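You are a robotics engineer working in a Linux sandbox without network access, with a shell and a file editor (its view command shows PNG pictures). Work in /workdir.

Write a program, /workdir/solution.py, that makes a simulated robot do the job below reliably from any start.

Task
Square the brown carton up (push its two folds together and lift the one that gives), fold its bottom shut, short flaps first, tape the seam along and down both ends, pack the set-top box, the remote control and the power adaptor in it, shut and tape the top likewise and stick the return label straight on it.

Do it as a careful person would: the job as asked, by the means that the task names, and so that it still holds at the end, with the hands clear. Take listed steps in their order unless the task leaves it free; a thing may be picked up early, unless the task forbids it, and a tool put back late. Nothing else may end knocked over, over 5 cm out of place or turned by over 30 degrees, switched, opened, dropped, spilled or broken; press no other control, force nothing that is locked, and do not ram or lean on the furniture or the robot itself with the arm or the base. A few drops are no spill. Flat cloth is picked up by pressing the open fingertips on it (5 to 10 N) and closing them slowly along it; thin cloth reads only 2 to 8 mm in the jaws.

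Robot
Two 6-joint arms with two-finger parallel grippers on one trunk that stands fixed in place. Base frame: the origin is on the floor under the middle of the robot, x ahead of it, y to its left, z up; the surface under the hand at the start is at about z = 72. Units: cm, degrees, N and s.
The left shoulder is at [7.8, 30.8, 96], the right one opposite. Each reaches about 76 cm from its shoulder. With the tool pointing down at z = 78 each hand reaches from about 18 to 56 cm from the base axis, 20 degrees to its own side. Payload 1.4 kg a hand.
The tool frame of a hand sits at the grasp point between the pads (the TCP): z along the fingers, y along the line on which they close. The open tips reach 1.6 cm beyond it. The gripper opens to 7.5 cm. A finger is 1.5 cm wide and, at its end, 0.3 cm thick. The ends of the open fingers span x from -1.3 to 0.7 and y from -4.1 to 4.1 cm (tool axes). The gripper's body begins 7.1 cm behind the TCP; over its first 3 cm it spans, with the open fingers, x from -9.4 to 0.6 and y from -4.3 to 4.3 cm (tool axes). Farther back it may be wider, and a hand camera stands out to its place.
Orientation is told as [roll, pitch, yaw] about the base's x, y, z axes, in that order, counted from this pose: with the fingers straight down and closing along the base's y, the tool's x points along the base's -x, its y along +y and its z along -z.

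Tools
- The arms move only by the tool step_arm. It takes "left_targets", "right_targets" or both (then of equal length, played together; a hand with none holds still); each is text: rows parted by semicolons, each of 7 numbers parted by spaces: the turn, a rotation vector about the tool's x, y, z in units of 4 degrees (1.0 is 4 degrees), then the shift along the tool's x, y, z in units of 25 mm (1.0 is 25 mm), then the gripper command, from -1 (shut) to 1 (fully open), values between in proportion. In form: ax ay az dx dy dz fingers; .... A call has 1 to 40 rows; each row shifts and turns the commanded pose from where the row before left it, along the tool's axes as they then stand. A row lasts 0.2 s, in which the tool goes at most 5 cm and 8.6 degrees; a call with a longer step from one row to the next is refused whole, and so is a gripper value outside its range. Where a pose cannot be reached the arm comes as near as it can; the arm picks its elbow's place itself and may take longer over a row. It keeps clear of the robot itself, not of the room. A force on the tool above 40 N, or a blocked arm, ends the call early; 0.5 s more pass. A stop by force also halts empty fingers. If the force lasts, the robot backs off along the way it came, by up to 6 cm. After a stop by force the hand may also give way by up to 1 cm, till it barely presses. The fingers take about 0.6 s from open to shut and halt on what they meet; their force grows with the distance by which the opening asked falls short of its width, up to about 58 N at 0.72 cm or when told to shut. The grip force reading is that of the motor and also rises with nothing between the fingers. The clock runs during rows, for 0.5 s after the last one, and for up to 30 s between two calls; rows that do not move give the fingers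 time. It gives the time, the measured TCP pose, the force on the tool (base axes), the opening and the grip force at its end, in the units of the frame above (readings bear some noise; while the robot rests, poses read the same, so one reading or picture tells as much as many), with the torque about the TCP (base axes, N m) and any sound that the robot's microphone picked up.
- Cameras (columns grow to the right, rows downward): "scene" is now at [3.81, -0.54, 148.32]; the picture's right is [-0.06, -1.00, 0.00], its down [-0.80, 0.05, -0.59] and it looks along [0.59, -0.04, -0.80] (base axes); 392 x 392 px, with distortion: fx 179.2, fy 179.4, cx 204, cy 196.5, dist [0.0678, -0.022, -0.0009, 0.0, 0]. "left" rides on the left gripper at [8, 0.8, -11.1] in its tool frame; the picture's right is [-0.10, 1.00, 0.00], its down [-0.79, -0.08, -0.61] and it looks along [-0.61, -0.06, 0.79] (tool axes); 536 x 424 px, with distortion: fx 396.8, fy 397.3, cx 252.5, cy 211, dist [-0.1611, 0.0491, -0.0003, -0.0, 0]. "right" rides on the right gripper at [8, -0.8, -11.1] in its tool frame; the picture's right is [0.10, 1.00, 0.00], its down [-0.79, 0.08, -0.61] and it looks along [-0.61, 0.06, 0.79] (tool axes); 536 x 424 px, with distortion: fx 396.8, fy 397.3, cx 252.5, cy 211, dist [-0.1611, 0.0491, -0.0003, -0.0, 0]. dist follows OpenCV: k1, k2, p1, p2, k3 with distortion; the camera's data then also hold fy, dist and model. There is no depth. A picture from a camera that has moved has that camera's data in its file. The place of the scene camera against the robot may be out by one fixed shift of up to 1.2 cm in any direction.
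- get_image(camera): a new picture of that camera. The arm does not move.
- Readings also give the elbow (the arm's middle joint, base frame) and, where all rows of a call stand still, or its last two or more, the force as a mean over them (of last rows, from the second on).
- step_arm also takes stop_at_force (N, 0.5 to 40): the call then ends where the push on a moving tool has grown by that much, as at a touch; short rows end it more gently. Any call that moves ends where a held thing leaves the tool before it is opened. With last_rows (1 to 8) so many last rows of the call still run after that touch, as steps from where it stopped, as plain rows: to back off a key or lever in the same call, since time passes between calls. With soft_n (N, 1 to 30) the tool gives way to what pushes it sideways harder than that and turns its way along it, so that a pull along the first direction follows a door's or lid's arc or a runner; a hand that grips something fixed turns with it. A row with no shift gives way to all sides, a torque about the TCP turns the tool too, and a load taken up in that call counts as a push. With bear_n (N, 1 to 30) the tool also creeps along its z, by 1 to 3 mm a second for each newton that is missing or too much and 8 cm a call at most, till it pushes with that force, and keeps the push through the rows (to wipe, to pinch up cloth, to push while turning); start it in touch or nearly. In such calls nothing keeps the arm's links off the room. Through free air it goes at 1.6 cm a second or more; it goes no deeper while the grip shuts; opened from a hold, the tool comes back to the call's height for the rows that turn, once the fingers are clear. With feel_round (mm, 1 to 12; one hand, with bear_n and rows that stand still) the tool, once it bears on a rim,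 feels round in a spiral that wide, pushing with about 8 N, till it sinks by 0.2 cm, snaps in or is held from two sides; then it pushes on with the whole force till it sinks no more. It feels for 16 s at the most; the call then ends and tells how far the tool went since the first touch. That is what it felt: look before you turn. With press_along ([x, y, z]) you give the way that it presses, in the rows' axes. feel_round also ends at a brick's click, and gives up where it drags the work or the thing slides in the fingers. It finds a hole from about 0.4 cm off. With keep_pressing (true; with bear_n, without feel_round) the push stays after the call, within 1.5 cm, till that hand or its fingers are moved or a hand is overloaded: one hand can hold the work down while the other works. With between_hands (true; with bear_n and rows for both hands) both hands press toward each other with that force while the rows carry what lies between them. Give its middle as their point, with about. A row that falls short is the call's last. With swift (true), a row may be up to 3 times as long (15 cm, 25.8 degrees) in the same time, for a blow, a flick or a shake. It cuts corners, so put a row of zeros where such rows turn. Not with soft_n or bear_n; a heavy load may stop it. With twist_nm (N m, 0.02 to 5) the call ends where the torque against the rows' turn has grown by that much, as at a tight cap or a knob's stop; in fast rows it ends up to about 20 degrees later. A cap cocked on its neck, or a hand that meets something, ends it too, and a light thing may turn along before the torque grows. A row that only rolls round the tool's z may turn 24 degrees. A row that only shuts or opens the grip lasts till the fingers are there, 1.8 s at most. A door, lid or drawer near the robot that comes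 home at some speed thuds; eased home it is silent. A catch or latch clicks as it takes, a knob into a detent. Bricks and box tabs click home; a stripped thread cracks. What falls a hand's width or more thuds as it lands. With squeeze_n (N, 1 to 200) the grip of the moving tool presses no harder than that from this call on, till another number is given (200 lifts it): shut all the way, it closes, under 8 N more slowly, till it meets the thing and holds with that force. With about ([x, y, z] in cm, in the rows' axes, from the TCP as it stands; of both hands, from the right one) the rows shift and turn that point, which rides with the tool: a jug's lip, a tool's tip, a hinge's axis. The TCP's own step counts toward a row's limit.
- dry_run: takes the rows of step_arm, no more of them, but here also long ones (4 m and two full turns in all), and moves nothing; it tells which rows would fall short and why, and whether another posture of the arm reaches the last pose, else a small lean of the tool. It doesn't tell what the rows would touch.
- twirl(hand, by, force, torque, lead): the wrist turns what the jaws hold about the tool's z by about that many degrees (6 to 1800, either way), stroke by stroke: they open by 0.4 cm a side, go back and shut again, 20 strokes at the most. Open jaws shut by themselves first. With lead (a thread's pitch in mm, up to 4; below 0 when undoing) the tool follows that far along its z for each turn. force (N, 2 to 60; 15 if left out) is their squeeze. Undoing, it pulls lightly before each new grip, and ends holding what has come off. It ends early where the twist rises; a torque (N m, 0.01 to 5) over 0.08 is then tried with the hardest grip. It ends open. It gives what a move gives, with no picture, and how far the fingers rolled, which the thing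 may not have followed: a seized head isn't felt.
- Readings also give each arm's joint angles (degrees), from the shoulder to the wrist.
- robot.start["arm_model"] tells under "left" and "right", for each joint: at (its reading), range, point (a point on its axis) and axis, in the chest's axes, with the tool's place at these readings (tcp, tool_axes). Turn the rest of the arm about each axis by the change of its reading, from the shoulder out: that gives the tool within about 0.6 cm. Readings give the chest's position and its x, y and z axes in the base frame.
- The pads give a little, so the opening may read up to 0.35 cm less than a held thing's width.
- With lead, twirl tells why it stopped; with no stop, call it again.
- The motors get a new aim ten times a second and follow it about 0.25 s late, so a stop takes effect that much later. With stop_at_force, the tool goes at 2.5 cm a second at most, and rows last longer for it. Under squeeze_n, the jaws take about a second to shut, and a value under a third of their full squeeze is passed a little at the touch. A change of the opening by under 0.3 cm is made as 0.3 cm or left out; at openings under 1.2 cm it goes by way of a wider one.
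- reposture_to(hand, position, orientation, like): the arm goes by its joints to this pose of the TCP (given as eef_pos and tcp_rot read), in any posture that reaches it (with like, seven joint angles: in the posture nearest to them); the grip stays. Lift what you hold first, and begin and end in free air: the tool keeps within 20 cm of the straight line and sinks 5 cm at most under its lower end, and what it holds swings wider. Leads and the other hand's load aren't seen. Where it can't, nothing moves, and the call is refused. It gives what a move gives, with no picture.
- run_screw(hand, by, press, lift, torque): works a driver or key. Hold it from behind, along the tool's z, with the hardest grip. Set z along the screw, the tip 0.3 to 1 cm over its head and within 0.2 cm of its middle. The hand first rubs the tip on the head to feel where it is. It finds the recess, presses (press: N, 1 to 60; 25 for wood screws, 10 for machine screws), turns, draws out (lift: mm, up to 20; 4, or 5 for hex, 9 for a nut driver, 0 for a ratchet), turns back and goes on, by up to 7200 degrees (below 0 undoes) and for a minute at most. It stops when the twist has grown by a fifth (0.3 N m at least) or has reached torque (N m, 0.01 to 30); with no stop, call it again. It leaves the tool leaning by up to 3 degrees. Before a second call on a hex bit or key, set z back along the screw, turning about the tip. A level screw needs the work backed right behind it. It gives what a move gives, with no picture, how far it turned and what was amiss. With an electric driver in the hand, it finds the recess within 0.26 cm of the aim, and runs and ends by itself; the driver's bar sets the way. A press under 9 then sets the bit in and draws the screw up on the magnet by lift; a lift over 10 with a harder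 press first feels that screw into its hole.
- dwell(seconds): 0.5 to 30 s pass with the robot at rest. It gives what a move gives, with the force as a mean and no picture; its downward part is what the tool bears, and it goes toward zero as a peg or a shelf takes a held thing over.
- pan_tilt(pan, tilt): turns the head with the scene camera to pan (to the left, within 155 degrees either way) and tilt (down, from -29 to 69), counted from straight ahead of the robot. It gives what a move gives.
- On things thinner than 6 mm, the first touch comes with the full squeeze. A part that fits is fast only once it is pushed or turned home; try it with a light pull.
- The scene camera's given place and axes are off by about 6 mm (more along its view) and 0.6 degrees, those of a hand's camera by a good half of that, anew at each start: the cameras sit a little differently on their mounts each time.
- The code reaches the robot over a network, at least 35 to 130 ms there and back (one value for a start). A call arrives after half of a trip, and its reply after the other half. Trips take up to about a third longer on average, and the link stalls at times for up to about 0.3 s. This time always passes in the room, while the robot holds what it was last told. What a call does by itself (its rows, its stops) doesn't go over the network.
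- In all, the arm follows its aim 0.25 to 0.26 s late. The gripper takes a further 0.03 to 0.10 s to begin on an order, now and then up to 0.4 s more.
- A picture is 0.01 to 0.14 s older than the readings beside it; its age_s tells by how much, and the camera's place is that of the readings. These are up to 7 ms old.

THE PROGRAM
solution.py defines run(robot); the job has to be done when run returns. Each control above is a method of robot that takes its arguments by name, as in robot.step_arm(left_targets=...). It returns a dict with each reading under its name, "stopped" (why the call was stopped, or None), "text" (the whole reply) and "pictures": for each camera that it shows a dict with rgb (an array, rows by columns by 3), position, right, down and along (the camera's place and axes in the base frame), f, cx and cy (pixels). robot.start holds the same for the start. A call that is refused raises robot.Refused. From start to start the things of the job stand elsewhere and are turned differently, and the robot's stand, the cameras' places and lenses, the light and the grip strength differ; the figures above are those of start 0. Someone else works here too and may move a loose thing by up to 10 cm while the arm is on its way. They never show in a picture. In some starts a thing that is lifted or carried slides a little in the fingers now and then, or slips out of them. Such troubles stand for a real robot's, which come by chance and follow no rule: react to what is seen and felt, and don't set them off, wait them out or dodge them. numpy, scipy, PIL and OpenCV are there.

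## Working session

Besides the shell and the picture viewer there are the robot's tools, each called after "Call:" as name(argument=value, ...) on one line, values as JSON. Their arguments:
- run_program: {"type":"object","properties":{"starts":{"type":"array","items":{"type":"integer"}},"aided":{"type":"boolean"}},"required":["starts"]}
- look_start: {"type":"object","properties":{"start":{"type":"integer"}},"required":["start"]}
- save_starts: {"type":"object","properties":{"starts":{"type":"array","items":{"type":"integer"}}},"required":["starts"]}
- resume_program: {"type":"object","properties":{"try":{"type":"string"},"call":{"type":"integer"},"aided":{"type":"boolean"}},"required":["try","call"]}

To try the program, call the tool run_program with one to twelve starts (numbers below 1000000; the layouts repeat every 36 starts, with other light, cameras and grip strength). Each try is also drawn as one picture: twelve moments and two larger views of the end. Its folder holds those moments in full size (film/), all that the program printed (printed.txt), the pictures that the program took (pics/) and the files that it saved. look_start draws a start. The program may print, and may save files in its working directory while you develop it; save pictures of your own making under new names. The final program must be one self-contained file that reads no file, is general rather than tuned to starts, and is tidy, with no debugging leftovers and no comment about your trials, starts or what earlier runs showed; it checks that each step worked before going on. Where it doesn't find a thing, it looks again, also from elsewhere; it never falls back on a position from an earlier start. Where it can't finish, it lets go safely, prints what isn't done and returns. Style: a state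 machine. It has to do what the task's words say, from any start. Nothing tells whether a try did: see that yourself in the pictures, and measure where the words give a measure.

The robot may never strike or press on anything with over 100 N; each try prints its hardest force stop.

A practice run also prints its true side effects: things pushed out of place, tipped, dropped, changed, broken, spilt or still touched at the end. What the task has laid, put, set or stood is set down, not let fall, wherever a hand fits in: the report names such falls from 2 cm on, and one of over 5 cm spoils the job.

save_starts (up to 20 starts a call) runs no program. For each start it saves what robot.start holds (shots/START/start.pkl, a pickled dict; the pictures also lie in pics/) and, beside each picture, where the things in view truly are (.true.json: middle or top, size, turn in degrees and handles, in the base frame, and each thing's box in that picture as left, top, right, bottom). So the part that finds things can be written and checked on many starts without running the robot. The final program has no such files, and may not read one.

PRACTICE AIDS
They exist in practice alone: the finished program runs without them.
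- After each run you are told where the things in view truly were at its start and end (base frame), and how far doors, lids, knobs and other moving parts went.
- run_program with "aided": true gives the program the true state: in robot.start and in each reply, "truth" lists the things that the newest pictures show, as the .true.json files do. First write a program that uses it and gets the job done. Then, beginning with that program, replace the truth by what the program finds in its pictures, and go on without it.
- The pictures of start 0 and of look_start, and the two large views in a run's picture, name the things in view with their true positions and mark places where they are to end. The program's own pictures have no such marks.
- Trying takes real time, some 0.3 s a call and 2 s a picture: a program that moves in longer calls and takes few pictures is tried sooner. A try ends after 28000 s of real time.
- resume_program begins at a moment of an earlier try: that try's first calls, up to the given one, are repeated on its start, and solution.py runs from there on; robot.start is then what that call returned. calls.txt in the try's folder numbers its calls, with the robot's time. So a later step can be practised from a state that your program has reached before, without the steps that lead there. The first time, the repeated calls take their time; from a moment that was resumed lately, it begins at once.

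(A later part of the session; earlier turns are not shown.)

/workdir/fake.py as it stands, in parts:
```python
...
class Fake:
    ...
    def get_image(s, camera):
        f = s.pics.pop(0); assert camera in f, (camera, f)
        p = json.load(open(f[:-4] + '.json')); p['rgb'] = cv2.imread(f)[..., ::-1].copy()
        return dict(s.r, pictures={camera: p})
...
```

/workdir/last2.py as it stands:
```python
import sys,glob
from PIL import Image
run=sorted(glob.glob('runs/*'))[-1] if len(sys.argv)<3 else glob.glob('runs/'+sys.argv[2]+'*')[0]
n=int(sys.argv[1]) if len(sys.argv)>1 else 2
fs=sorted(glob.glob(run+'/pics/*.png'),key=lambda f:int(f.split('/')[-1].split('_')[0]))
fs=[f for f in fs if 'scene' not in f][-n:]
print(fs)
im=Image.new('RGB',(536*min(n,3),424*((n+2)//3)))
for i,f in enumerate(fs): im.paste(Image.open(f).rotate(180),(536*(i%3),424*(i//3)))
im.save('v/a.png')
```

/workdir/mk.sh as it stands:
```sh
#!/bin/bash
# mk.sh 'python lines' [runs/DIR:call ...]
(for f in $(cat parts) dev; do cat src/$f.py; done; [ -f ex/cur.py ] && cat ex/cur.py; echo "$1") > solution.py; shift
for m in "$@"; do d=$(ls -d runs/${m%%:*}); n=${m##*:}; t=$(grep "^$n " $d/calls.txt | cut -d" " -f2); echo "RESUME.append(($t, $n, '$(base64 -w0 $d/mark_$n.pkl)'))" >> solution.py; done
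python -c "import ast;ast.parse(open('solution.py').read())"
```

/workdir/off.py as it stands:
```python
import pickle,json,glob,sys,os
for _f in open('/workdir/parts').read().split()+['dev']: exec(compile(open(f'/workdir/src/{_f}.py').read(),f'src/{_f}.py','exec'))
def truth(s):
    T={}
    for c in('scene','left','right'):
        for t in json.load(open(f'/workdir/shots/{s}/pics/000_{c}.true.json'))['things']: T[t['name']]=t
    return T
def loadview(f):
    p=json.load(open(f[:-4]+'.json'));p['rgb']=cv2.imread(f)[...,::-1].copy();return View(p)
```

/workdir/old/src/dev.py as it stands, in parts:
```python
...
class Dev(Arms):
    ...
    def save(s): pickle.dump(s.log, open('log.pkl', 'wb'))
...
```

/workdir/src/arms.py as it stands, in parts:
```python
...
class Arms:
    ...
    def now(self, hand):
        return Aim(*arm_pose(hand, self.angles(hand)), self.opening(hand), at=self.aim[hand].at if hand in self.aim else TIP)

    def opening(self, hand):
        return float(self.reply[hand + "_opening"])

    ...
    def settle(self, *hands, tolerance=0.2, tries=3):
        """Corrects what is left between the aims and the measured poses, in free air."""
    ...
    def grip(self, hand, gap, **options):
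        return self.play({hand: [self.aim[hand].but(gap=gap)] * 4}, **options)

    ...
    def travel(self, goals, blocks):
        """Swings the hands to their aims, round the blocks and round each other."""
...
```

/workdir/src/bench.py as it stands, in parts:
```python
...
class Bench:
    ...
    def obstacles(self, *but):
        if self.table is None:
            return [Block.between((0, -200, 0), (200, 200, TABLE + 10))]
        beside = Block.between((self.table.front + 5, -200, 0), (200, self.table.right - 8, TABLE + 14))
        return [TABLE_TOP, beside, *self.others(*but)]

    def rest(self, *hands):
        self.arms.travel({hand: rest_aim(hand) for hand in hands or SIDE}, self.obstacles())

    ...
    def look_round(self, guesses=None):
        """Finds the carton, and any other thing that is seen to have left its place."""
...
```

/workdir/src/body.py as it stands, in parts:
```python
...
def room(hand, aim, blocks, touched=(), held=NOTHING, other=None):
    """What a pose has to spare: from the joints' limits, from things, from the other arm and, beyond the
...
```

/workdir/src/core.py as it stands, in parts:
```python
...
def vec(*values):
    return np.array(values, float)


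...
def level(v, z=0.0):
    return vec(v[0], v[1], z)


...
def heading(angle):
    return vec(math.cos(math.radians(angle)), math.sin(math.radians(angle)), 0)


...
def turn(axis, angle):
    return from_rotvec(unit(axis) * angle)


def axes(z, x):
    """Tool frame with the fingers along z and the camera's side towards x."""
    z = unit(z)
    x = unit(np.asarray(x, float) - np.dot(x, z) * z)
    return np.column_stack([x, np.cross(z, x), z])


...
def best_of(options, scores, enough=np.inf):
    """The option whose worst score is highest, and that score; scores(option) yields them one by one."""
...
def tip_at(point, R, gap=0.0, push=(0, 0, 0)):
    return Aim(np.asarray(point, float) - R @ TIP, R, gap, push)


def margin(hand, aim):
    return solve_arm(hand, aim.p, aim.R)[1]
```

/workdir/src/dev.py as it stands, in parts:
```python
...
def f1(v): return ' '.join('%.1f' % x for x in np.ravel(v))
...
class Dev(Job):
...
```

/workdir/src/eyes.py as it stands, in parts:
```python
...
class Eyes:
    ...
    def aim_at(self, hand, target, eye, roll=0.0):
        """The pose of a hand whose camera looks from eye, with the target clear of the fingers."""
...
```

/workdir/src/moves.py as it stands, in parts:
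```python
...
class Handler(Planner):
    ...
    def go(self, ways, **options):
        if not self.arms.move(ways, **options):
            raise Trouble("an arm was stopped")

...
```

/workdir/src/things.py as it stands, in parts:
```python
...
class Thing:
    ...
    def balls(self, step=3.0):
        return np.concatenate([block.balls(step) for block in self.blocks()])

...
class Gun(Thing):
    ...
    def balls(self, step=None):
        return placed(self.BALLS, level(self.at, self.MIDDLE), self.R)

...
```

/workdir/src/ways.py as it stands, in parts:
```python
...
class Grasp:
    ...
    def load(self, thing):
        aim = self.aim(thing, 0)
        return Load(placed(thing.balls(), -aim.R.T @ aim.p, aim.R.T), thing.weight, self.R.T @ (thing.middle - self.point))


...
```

View /workdir/runs/074_start14/film.png

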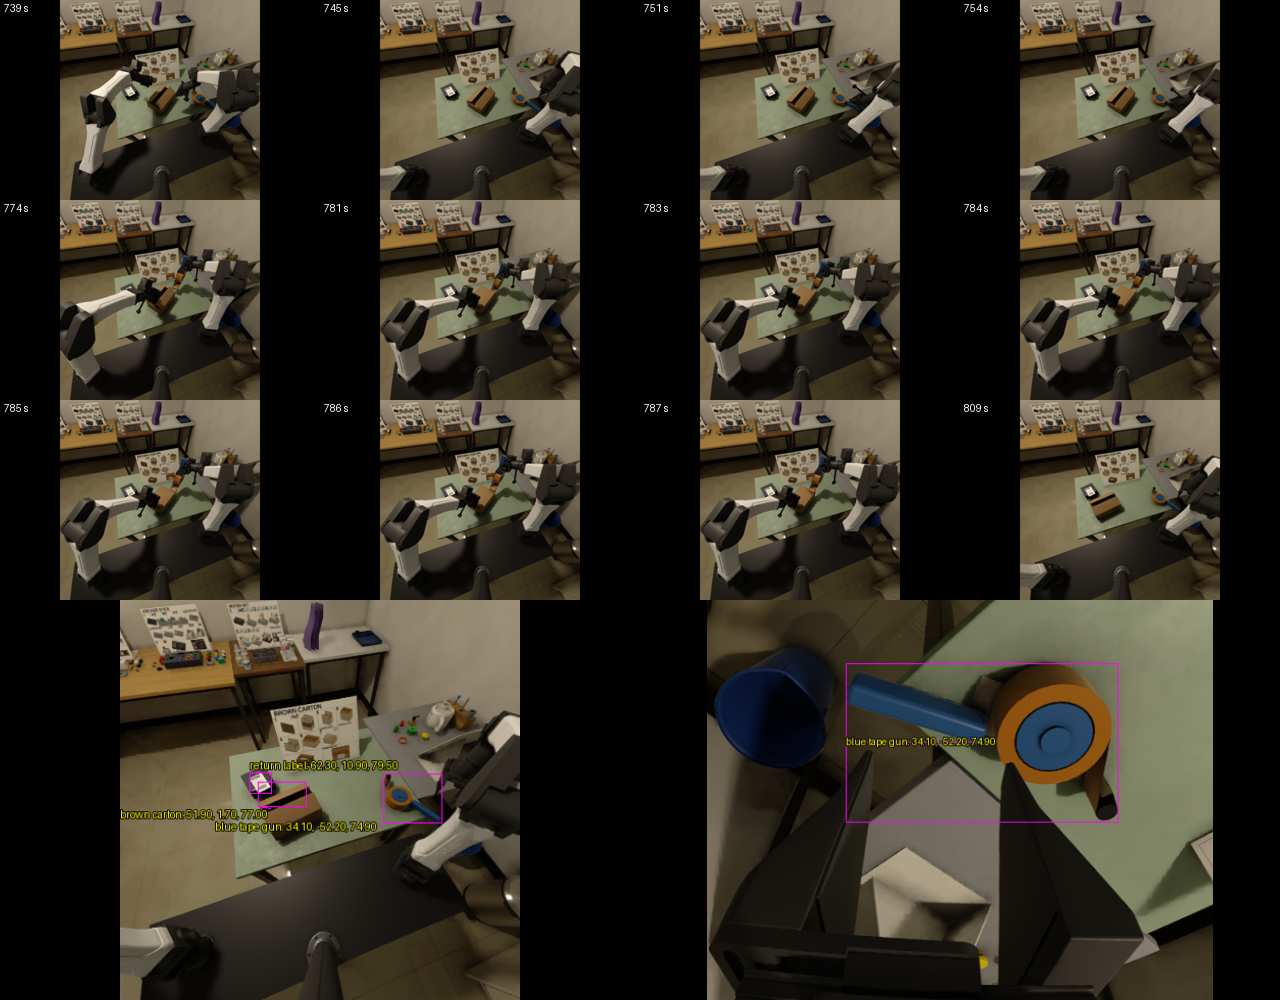

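```bash
cd /workdir && grep -l "def lab(d" runs/*/solution.py; for r in $(grep -l "def lab(d" runs/*/solution.py); do d=$(dirname $r); echo $d; cut -c1-220 $d/printed.txt | head -20; ls $d/pics | grep png | tr '\n' ' '; done; cat fake.py | head -60; cat t_dry.py
```

```text
runs/036_start14/solution.py
runs/036_start14
34.45919037499175 [ 78.69  -0.   -73.  ]
 tip[55.4 8.8 79.5] o3.04 F[-1.5 1.8 2.4] {'centre': [62.3, 10.9, 79.5], 'size': [6.0, 10.0, 0.0], 'yaw': -73.0, 'tilt': 0}
 tip[59.1 9.9 79.5] o3.04 F[-4.1 3.7 3.4] {'centre': [62.3, 10.9, 79.5], 'size': [6.0, 10.0, 0.0], 'yaw': -73.0, 'tilt': 0}
 tip[59.3 9.8 80.2] o0.39 F[-4.4 2.5 1.6] {'centre': [62.2, 10.9, 79.6], 'size': [6.0, 10.0, 0.0], 'yaw': -73.0, 'tilt': 0}
MARK pinch 182
1 tip[59.0 9.5 80.3] o0.39 F[11.0 -2.3 -5.9] {'centre': [62.2, 10.9, 79.6], 'size': [6.0, 10.0, 0.0], 'yaw': -73.0, 'tilt': 0}
3 tip[58.1 9.5 80.3] o0.39 F[14.4 0.5 -4.8] {'centre': [61.3, 10.9, 79.7], 'size': [6.0, 10.0, 0.0], 'yaw': -75.0, 'tilt': 0}
6 tip[55.0 8.8 80.3] o0.39 F[12.8 0.5 -4.9] {'centre': [58.2, 10.3, 79.8], 'size': [6.0, 10.0, 0.0], 'yaw': -74.0, 'tilt': 0}
9 tip[52.0 8.1 80.2] o0.43 F[14.4 0.1 -7.2] {'centre': [55.3, 9.6, 79.9], 'size': [6.0, 10.0, 0.0], 'yaw': -73.0, 'tilt': 0}
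12 tip[48.9 7.3 80.2] o0.43 F[11.4 2.1 -7.1] {'centre': [52.2, 8.8, 79.9], 'size': [6.0, 10.0, 0.0], 'yaw': -73.0, 'tilt': 0}
 tip[46.6 6.6 86.0] o0.31 F[5.9 -5.1 -22.1] {'centre': [49.4, 7.6, 83.7], 'size': [6.0, 10.0, 0.0], 'yaw': -82.0, 'tilt': 28}
MARK peeled 192
208_right.png 209_scene.png 210_scene.png 214_left.png 216_left.png 218_left.png 221_left.png 226_left.png 228_left.png 229_scene.png from off import *
class Fake:
    """ideal arms; pictures replayed from a run folder"""
    class Refused(Exception): pass
    def __init__(s, start, folder=None):
        s.start = pickle.load(open(f'/workdir/shots/{start}/start.pkl', 'rb')); s.r = dict(s.start); s.r['stopped'] = None; s.r['text'] = ''; s.t = 0
        s.pics = sorted(glob.glob(f'{folder}/pics/*.png'))[3:] if folder else []
        s.pose = {h: (vec(*s.r[h + '_eef_pos']), Rotation.from_euler('xyz', s.r[h + '_tcp_rot'], degrees=True).as_matrix() @ DOWN) for h in SIDE}; s.width = {h: 0 for h in SIDE}
    def step_arm(s, left_targets=None, right_targets=None, **k):
        for h, t in (('left', left_targets), ('right', right_targets)):
            if not t: continue
            p, R = s.pose[h]
            for row in t.split(';'):
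                v = vec(*map(float, row.split())); p = p + R @ v[3:6] * 2.5; R = R @ from_rotvec(v[:3] * 4)
            s.pose[h] = p, R; s.r[h + '_eef_pos'] = list(p); s.r[h + '_tcp_rot'] = list(to_rpy(R)); s.r[h + '_opening'] = max(s.width[h], (v[6] + 1) * 3.75)
        s.t += 0.5 + 0.2 * len((left_targets or right_targets).split(';')); s.r['t'] = s.t
        return dict(s.r)
    def pan_tilt(s, **k): return dict(s.r)
    def dwell(s, seconds): s.t += seconds; return dict(s.r)
    def get_image(s, camera):
        f = s.pics.pop(0); assert camera in f, (camera, f)
        p = json.load(open(f[:-4] + '.json')); p['rgb'] = cv2.imread(f)[..., ::-1].copy()
        return dict(s.r, pictures={camera: p})
def drawn(v, faces, scale=1.0, pts=None, flip=False):
    im = cv2.resize(np.clip(v.rgb[..., ::-1] * 150 * (.5 + .5 * v.open[..., None]), 0, 255).astype(np.uint8), None, fx=scale, fy=scale, interpolation=cv2.INTER_CUBIC if scale > 1 else cv2.INTER_AREA)
    for q in v.project(faces): cv2.polylines(im, [np.round(((np.clip(q, -2000, 2000) + .5) * scale - .5) * 16).astype(np.int32)], True, (0, 255, 255), 1, cv2.LINE_AA, 4)
    return im[::-1, ::-1].copy() if flip else im
def sheetpng(ims, cols, out='/workdir/v/a.png'):
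    H = max(i.shape[0] for i in ims); W = max(i.shape[1] for i in ims); ims = [cv2.copyMakeBorder(i, 0, H - i.shape[0], 0, W - i.shape[1], 0) for i in ims]
    while len(ims) % cols: ims.append(ims[0] * 0)
    cv2.imwrite(out, np.vstack([np.hstack(ims[i:i + cols]) for i in range(0, len(ims), cols)]))
def world(s, C=None):
    d = pickle.load(open('/workdir/layouts.pkl', 'rb'))[s]; b = (C or Planner)(Fake(s)); tb = b.table = object.__new__(Table)
    tb.front, tb.left = d['front'], d['left']; tb.back, tb.right = tb.front + 68, tb.left - 87
    tb.leaflet = Block.between((d['lx'], d['ly'] - 46, TABLE), (120, d['ly'], 104))
    b.carton = FlatCarton(*d['flat']); b.gun = Gun(*d['blue tape gun']); b.feeder = Feeder(d['return label'][0], d['return label'][1] + 90)
    b.items = [C(*d[C.name]) for C in (SetTopBox, Remote, Adaptor)]
    for t in b.things(): t.known = True
    return b
def loadmark(run, n):
    f = glob.glob(f'/workdir/runs/{run}/mark_{n}.pkl')[0]
    return revive(pickle.loads(zlib.decompress(open(f, 'rb').read())), Fake(0))[0]
def runview(job, f, rest=True):
    """a picture of a run as the program saw it (arms at rest masked)"""
    cam = f.split('_')[-1][:-4]; v = loadview(f); E = job.eyes
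    v.at, v.R = E.place(cam, E.told(cam, v), E.fix[cam], job.arms.offset.get(cam))
    if cam == 'scene' and rest: v = v.without(sum((arm_parts(h, rest_aim(h)) for h in SIDE), []), .9)
    v.balance(E.colour[cam]); return v
from fake import *
def _cmd(s,h,a): s.last_q[h]=solve_arm(h,a.p,a.R)[0]; return a.p,a.R
Arms.command=_cmd
class Dry(Job):
    def views(s,*h): return []
    def look_round(s,guesses=None):
        if guesses and isinstance(guesses[-1],Carton) and not s.carton.taped: guesses=[g for g in guesses if g.tumbles==s.tt]
        s.spot(s.carton,[],guesses)
    tt=0
    def spot(s,thing,views,guesses=None,within=0):
        if guesses: g=guesses[0]; thing.__class__,thing.__dict__=type(g),dict(vars(g),known=True)
        return True
    def holding(s,h): return h in s.held
    def go(s,ways,**o):
        s.arms.heard='snap rip'
        for h,w in ways.items():
            for a in (w if isinstance(w,list) else [w]):
                if margin(h,a)<0: s.o+=' !%s%.0f'%(h[0],margin(h,a))
        super().go(ways,**o)
    def pick(s,t,g): s.o+=' %s%.0f/%.1f'%(g.hand[0].upper(),math.degrees(math.acos(-g.R[2,2])),s.grasp_room(g,t,t)); super().pick(t,g)
    def put(s,h,p): s.o+='>%.0f,%.0f'%tuple(p.at[:2])*isinstance(p,Item); super().put(h,p)
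    def drag(s,t,g,*a): s.o+=' drag%.0f'%t.way_from(g); super().drag(t,g,*a)
    def lead(s,g): s.o+=" %s%.0f,%.0f,%.0f/%.1f"%("st"[g.tumbles-s.carton.tumbles],*g.at[:2],g.yaw,s.plan_clamp(s.carton,g)[1]); super().lead(g); s.tt=g.tumbles
    def fold(s,f,*a): s.o+=' f%.1f'%s.plan_folding(s.carton,f)[1]; super().fold(f,*a)
    def tape(s): s.o+=' T%.1f'%s.plan_taping(s.carton)[2]; return super().tape()
    def release(s,h,p,g):
        if p.floor>TABLE: s.o+=' P%.1f'%s.plan_packing(*s.held[h],s.carton)[2]
        super().release(h,p,g)
Carton.top_in=lambda c,v: 'taped' if sys._getframe(1).f_code.co_name=='tape' else ('taped','plain','open')[b.tt-1]
for k in map(int,sys.argv[1:]):
    b=world(k,Dry); b.o=''; t0=time.time()
    if k==8: b.gun.at[1]=-57
    b.gun_home,b.taping=None,[Grasp("right",*next(b.gun.holds()))]; b.parking=vec(b.table.front+22,b.table.right+6,0); b.rest()
    st=b.park_gun
    try:
        for n in range(35):
            if st: st=st(); b.o+=' |'
    except Trouble as e: b.o+=' TROUBLE %s %s'%(st.__name__,e)
    print(k,b.o,'%.0fs %.0fs'%(time.time()-t0,b.arms.robot.t),flush=True)
```

```bash
cd /workdir && python - <<'E'
from PIL import Image
fs=['214_left','216_left','218_left','221_left','226_left','228_left']
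im=Image.new('RGB',(536*3,424*2))
for i,f in enumerate(fs): im.paste(Image.open('runs/036_start14/pics/%s.png'%f).rotate(180),(536*(i%3),424*(i//3)))
im.save('v/a.png')
E
python - <<'E'
import pickle
L=pickle.load(open('/workdir/layouts.pkl','rb'))
print(' '.join('%d:(%.0f,%.0f,%.0f|%.0f)'%(k,*d['return label'][0][:2],d['return label'][1]+90,d['front']) for k,d in sorted(L.items())))
E
```

```text
0:(68,5,-6|29) 1:(61,13,-1|24) 2:(58,9,-9|20) 3:(64,13,0|29) 4:(64,13,0|30) 5:(68,0,29|30) 6:(59,13,0|25) 7:(74,13,1|35) 8:(59,-1,-23|24) 9:(62,4,-1|24) 10:(66,14,-18|29) 11:(60,16,8|24) 12:(75,5,11|35) 13:(53,4,-11|20) 14:(62,11,17|25) 15:(72,14,-20|34) 16:(52,9,0|25) 17:(62,2,-3|25) 18:(64,13,-11|31) 19:(64,3,0|29) 20:(69,3,0|34) 21:(65,0,-3|34) 22:(60,-4,-18|25) 23:(71,5,6|34) 24:(64,13,0|29) 25:(60,14,-16|34) 26:(78,13,-13|38) 27:(67,15,3|35) 28:(59,-6,17|26) 29:(64,12,-21|30) 30:(68,9,-15|29) 31:(64,15,-20|30) 32:(54,18,0|19) 33:(59,3,18|25) 34:(54,18,0|20) 35:(68,-3,-17|34)
```

View /workdir/v/a.png

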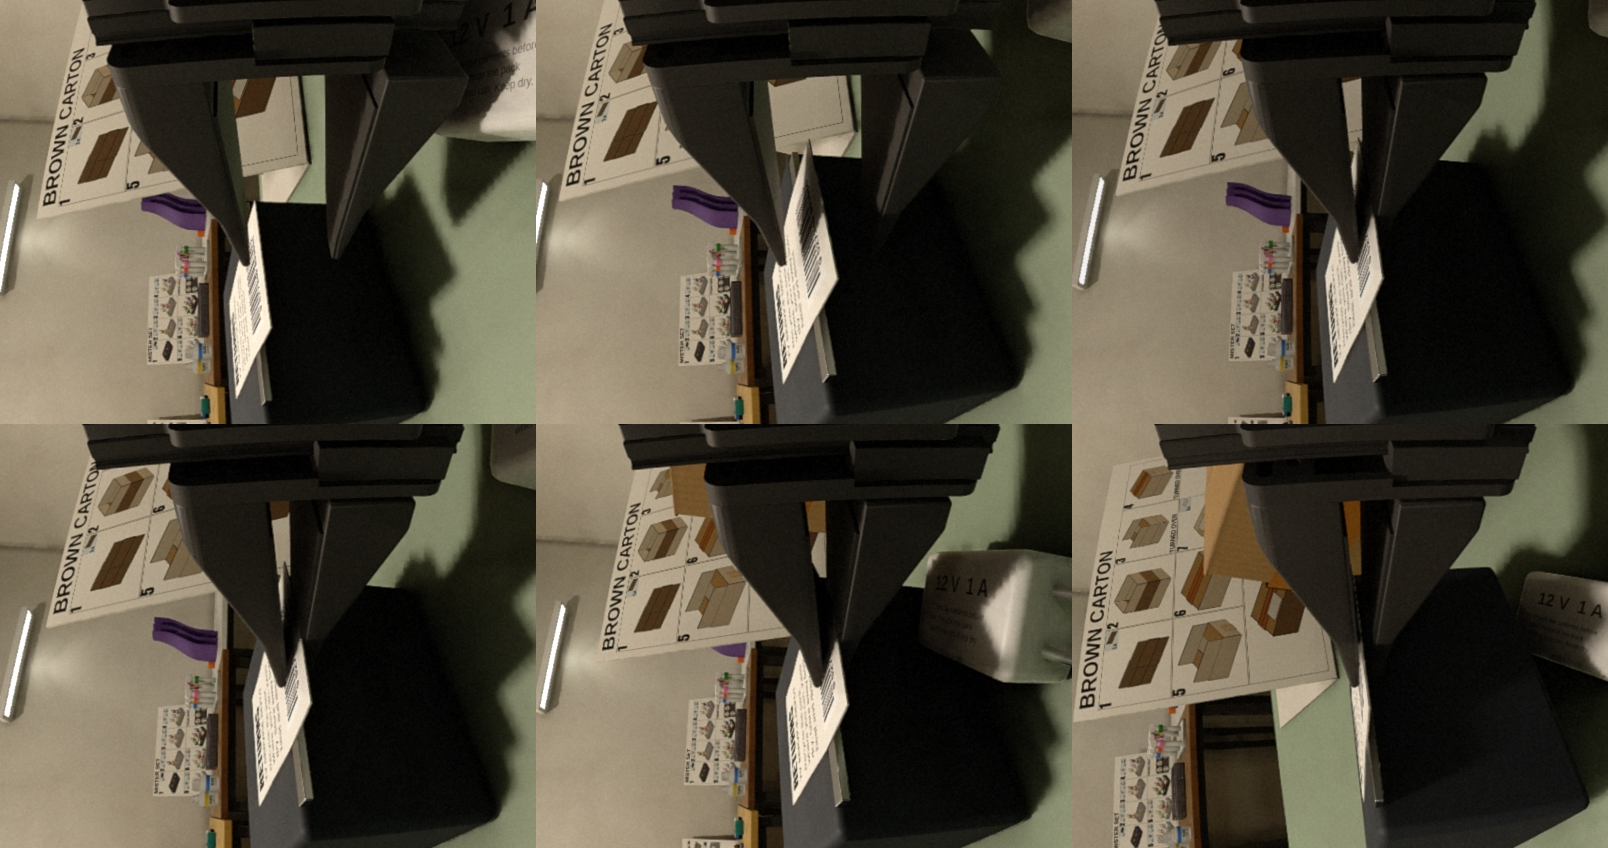

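```bash
cd /workdir && cat > ex/cur.py <<'E'
def lab(s, tag, cam='scene'):
    a = s.arms; a.robot.get_image(camera=cam); T = a.robot.T; n = a.now('left'); L = T.get('return label'); F = T.get('label feeder')
    print(tag, 'tip[%s] o%.2f F[%s]' % (f1(n.tip), a.opening('left'), f1(a.reply['left_force'])), L and 'L[%s] y%.0f t%s sz%s' % (f1(vec(*L['centre']) + s.gauge), L['yaw'], L.get('tilt'), L['size']), F and 'fd[%s]' % f1(F['centre'][:2]), flush=True)
def peek(s, target, bear, slope=20, dist=(20, 30)):
    rng = np.random.default_rng(1); best = None
    for _ in range(4000):
        db = rng.uniform(-50, 50); way = heading(bear + db); ds = rng.uniform(0, 35); sl = heading(slope + ds)
        aim = s.eyes.aim_at('right', target, target + rng.uniform(*dist) * (sl[0] * way + sl[1] * Z), rng.uniform(-70, 70))
        if margin('right', aim) > 5 and room('right', aim, s.obstacles(), other=s.arms.balls('left')) > 1.5:
            sc = -abs(db) - ds
            if best is None or sc > best[0]: best = (sc, aim)
    s.arms.travel({'right': best[1]}, s.obstacles())
def label(s):
    arms, fd = s.arms, s.feeder
    s.rest(); s.look_round()
    def pinch(R, back=0.0, up=0.0, gap=2.5):
        f = heading(fd.yaw); return tip_at(level(fd.at, fd.height + up) + (-5 + 1.2 - back) * f, turn(Z, fd.yaw) @ R, gap)
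    opts = [axes(heading(0) * math.cos(math.radians(p)) - Z * math.sin(math.radians(p)), sg * Y) for p in (0, 8, 15) for sg in (1, -1)]
    print([round(room('left', pinch(R, 2), s.obstacles(fd)), 1) for R in opts], [round(margin('left', pinch(R, 12))) for R in opts])
    R = best_of(opts, lambda R: (room('left', pinch(R, b, u), s.obstacles(fd)) for b, u in ((0, 0), (12, 2))), 1.0)[0]
    arms.travel({'left': pinch(R, 5)}, s.obstacles()); arms.settle('left')
    peek(s, level(fd.at, 79.5) - 4 * heading(fd.yaw), fd.yaw - 100, 15, (20, 34))
    lab(s, 'near', 'left')
    s.go({'left': pinch(R, 1.5)}, speed=1); arms.settle('left'); s.go({'left': pinch(R)}, speed=0.5); arms.settle('left', tolerance=0.12); lab(s, 'at', 'right')
    arms.grip('left', 0); lab(s, 'shut', 'left')
    for b in (1, 3, 6, 9, 12):
        s.go({'left': pinch(R, b, 0.15 * b, 0)}, speed=0.7); lab(s, b, 'right' if b in (3, 9, 12) else 'scene')
Dev.label = label
E
./mk.sh "" 070_start14:505
```

```text
(no output)
```

Call:
resume_program(try="070_start14", call=505, aided=true)

```text
start 14: the program ran to its end; ended at 898 s after 27 calls; force stops 0; side effects: rt label is still touched; picture: runs/075_start14/film.png
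truly, at the start (base frame, cm): brown carton middle [41.0, -13.4, 72.2], turned -88.0 degrees; set-top box middle [30.5, 11.8, 73.4], turned 117.0 degrees; brown carton inside top [36.8, -13.5, 79.8], turned -88.0 degrees; remote control middle [44.9, 20.1, 73.0], turned 17.0 degrees; power adaptor middle [47.5, 6.9, 73.5], turned 150.0 degrees; return label middle [62.3, 10.9, 79.5], turned -73.0 degrees; brown carton front bottom flap middle [32.3, -13.7, 72.2], turned to 0.0 degrees (shut 90.0, open 0.0); brown carton left bottom flap middle [32.6, -10.2, 72.8], turned to 0.0 degrees (shut 90.0, open 0.0); brown carton left wall middle [40.8, -9.9, 72.8], turned to 2.0 degrees (shut 90.0, open 0.0); brown carton back bottom flap middle [32.9, -28.7, 73.1], turned to 0.0 degrees (shut 90.0, open 0.0); brown carton back wall middle [41.6, -28.4, 73.1], turned to 178.0 degrees (shut 90.0, open 0.0); brown carton front top flap middle [49.6, -13.0, 72.2], turned to 0.0 degrees (shut 90.0, open 0.0); brown carton left top flap middle [49.1, -9.5, 72.8], turned to 0.0 degrees (shut 90.0, open 0.0); brown carton back top flap middle [50.2, -28.0, 73.1], turned to 0.0 degrees (shut 90.0, open 0.0); blue tape gun middle [51.7, -46.1, 74.9], turned -2.0 degrees; label feeder middle [65.4, 11.8, 75.7], turned -73.0 degrees
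truly, at the end (base frame, cm): return label middle [50.6, 7.6, 79.8], turned -72.0 degrees; label feeder middle [65.4, 11.8, 75.7], turned -73.0 degrees; brown carton front top flap middle [44.9, -16.7, 81.8], turned to 90.2 degrees (shut 90.0, open 0.0); brown carton left top flap middle [36.8, -16.7, 81.4], turned to 90.1 degrees (shut 90.0, open 0.0); brown carton left wall middle [33.4, -15.0, 77.0], turned to 88.7 degrees (shut 90.0, open 0.0); brown carton back top flap middle [41.6, -23.7, 81.8], turned to 90.0 degrees (shut 90.0, open 0.0); carton leaflet middle [79.7, -23.5, 85.3], turned -90.0 degrees
truly, parts that move: brown carton front bottom flap turns from 90 (shut) to 0 (open) degrees: 0 at the start, 0 to 0 on the way, 0 at the end; brown carton left bottom flap turns from 90 (shut) to 0 (open) degrees: 0 at the start, 0 to 0 on the way, 0 at the end; brown carton left wall turns from 90 (shut) to 0 (open) degrees: 2 at the start, 2 to 88.7 on the way, 88.7 at the end; brown carton back bottom flap turns from 90 (shut) to 0 (open) degrees: 0 at the start, 0 to 0 on the way, 0 at the end; brown carton back wall turns from 90 (shut) to 0 (open) degrees: 178 at the start, 91.3 to 178 on the way, 91.3 at the end; brown carton front top flap turns from 90 (shut) to 0 (open) degrees: 0 at the start, 0 to 90.3 on the way, 90.2 at the end; brown carton left top flap turns from 90 (shut) to 0 (open) degrees: 0 at the start, 0 to 90.4 on the way, 90.1 at the end; brown carton back top flap turns from 90 (shut) to 0 (open) degrees: 0 at the start, 0 to 90.1 on the way, 90 at the end
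[-1.2, -4.8, -1.3, -2.1, -1.1, -1.2] [-1, -18, 18, 8, 22, -3]
near tip[52.7 8.1 79.7] o2.50 F[0.2 -1.0 -2.2] L[61.6 10.7 79.5] y-73 t0 sz[6.0, 10.0, 0.0] fd[65.4 11.8]
at tip[57.4 9.8 79.3] o2.50 F[-0.7 1.4 -3.1] L[61.6 10.7 79.5] y-73 t0 sz[6.0, 10.0, 0.0] fd[65.4 11.8]
shut tip[57.5 9.8 79.9] o0.04 F[-2.2 1.2 -2.2] L[61.6 10.6 79.8] y-73 t0 sz[6.0, 10.0, 0.0] fd[65.4 11.8]
1 tip[56.6 9.5 80.0] o0.04 F[2.6 -0.7 -4.5] L[60.8 10.6 79.8] y-72 t0 sz[6.0, 10.0, 0.0] fd[65.4 11.8]
3 tip[54.6 8.9 79.9] o0.04 F[1.4 -0.1 -1.5] L[58.8 9.9 79.7] y-73 t3 sz[6.0, 10.0, 0.0] fd[65.4 11.8]
6 tip[51.8 8.2 80.5] o0.04 F[1.9 -0.9 -2.9] L[56.0 9.4 80.0] y-72 t6 sz[6.0, 10.0, 0.0] fd[65.4 11.8]
9 tip[48.9 7.3 80.8] o0.04 F[2.6 -0.5 -3.0] L[52.9 8.4 79.4] y-72 t18 sz[6.0, 10.0, 0.0] fd[65.4 11.8]
12 tip[46.0 6.3 81.2] o0.04 F[2.5 0.1 -3.3] L[49.9 7.4 79.9] y-72 t19 sz[6.0, 10.0, 0.0] fd[65.4 11.8]
505 label: T3 @45,-15,129 e[3.2 5.3 0.2 -23.2] w89/90 f90,-,90,90
```

```bash
cd /workdir && python last2.py 6
```

```text
['runs/075_start14/pics/575_left.png', 'runs/075_start14/pics/582_right.png', 'runs/075_start14/pics/584_left.png', 'runs/075_start14/pics/588_right.png', 'runs/075_start14/pics/592_right.png', 'runs/075_start14/pics/594_right.png']
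```

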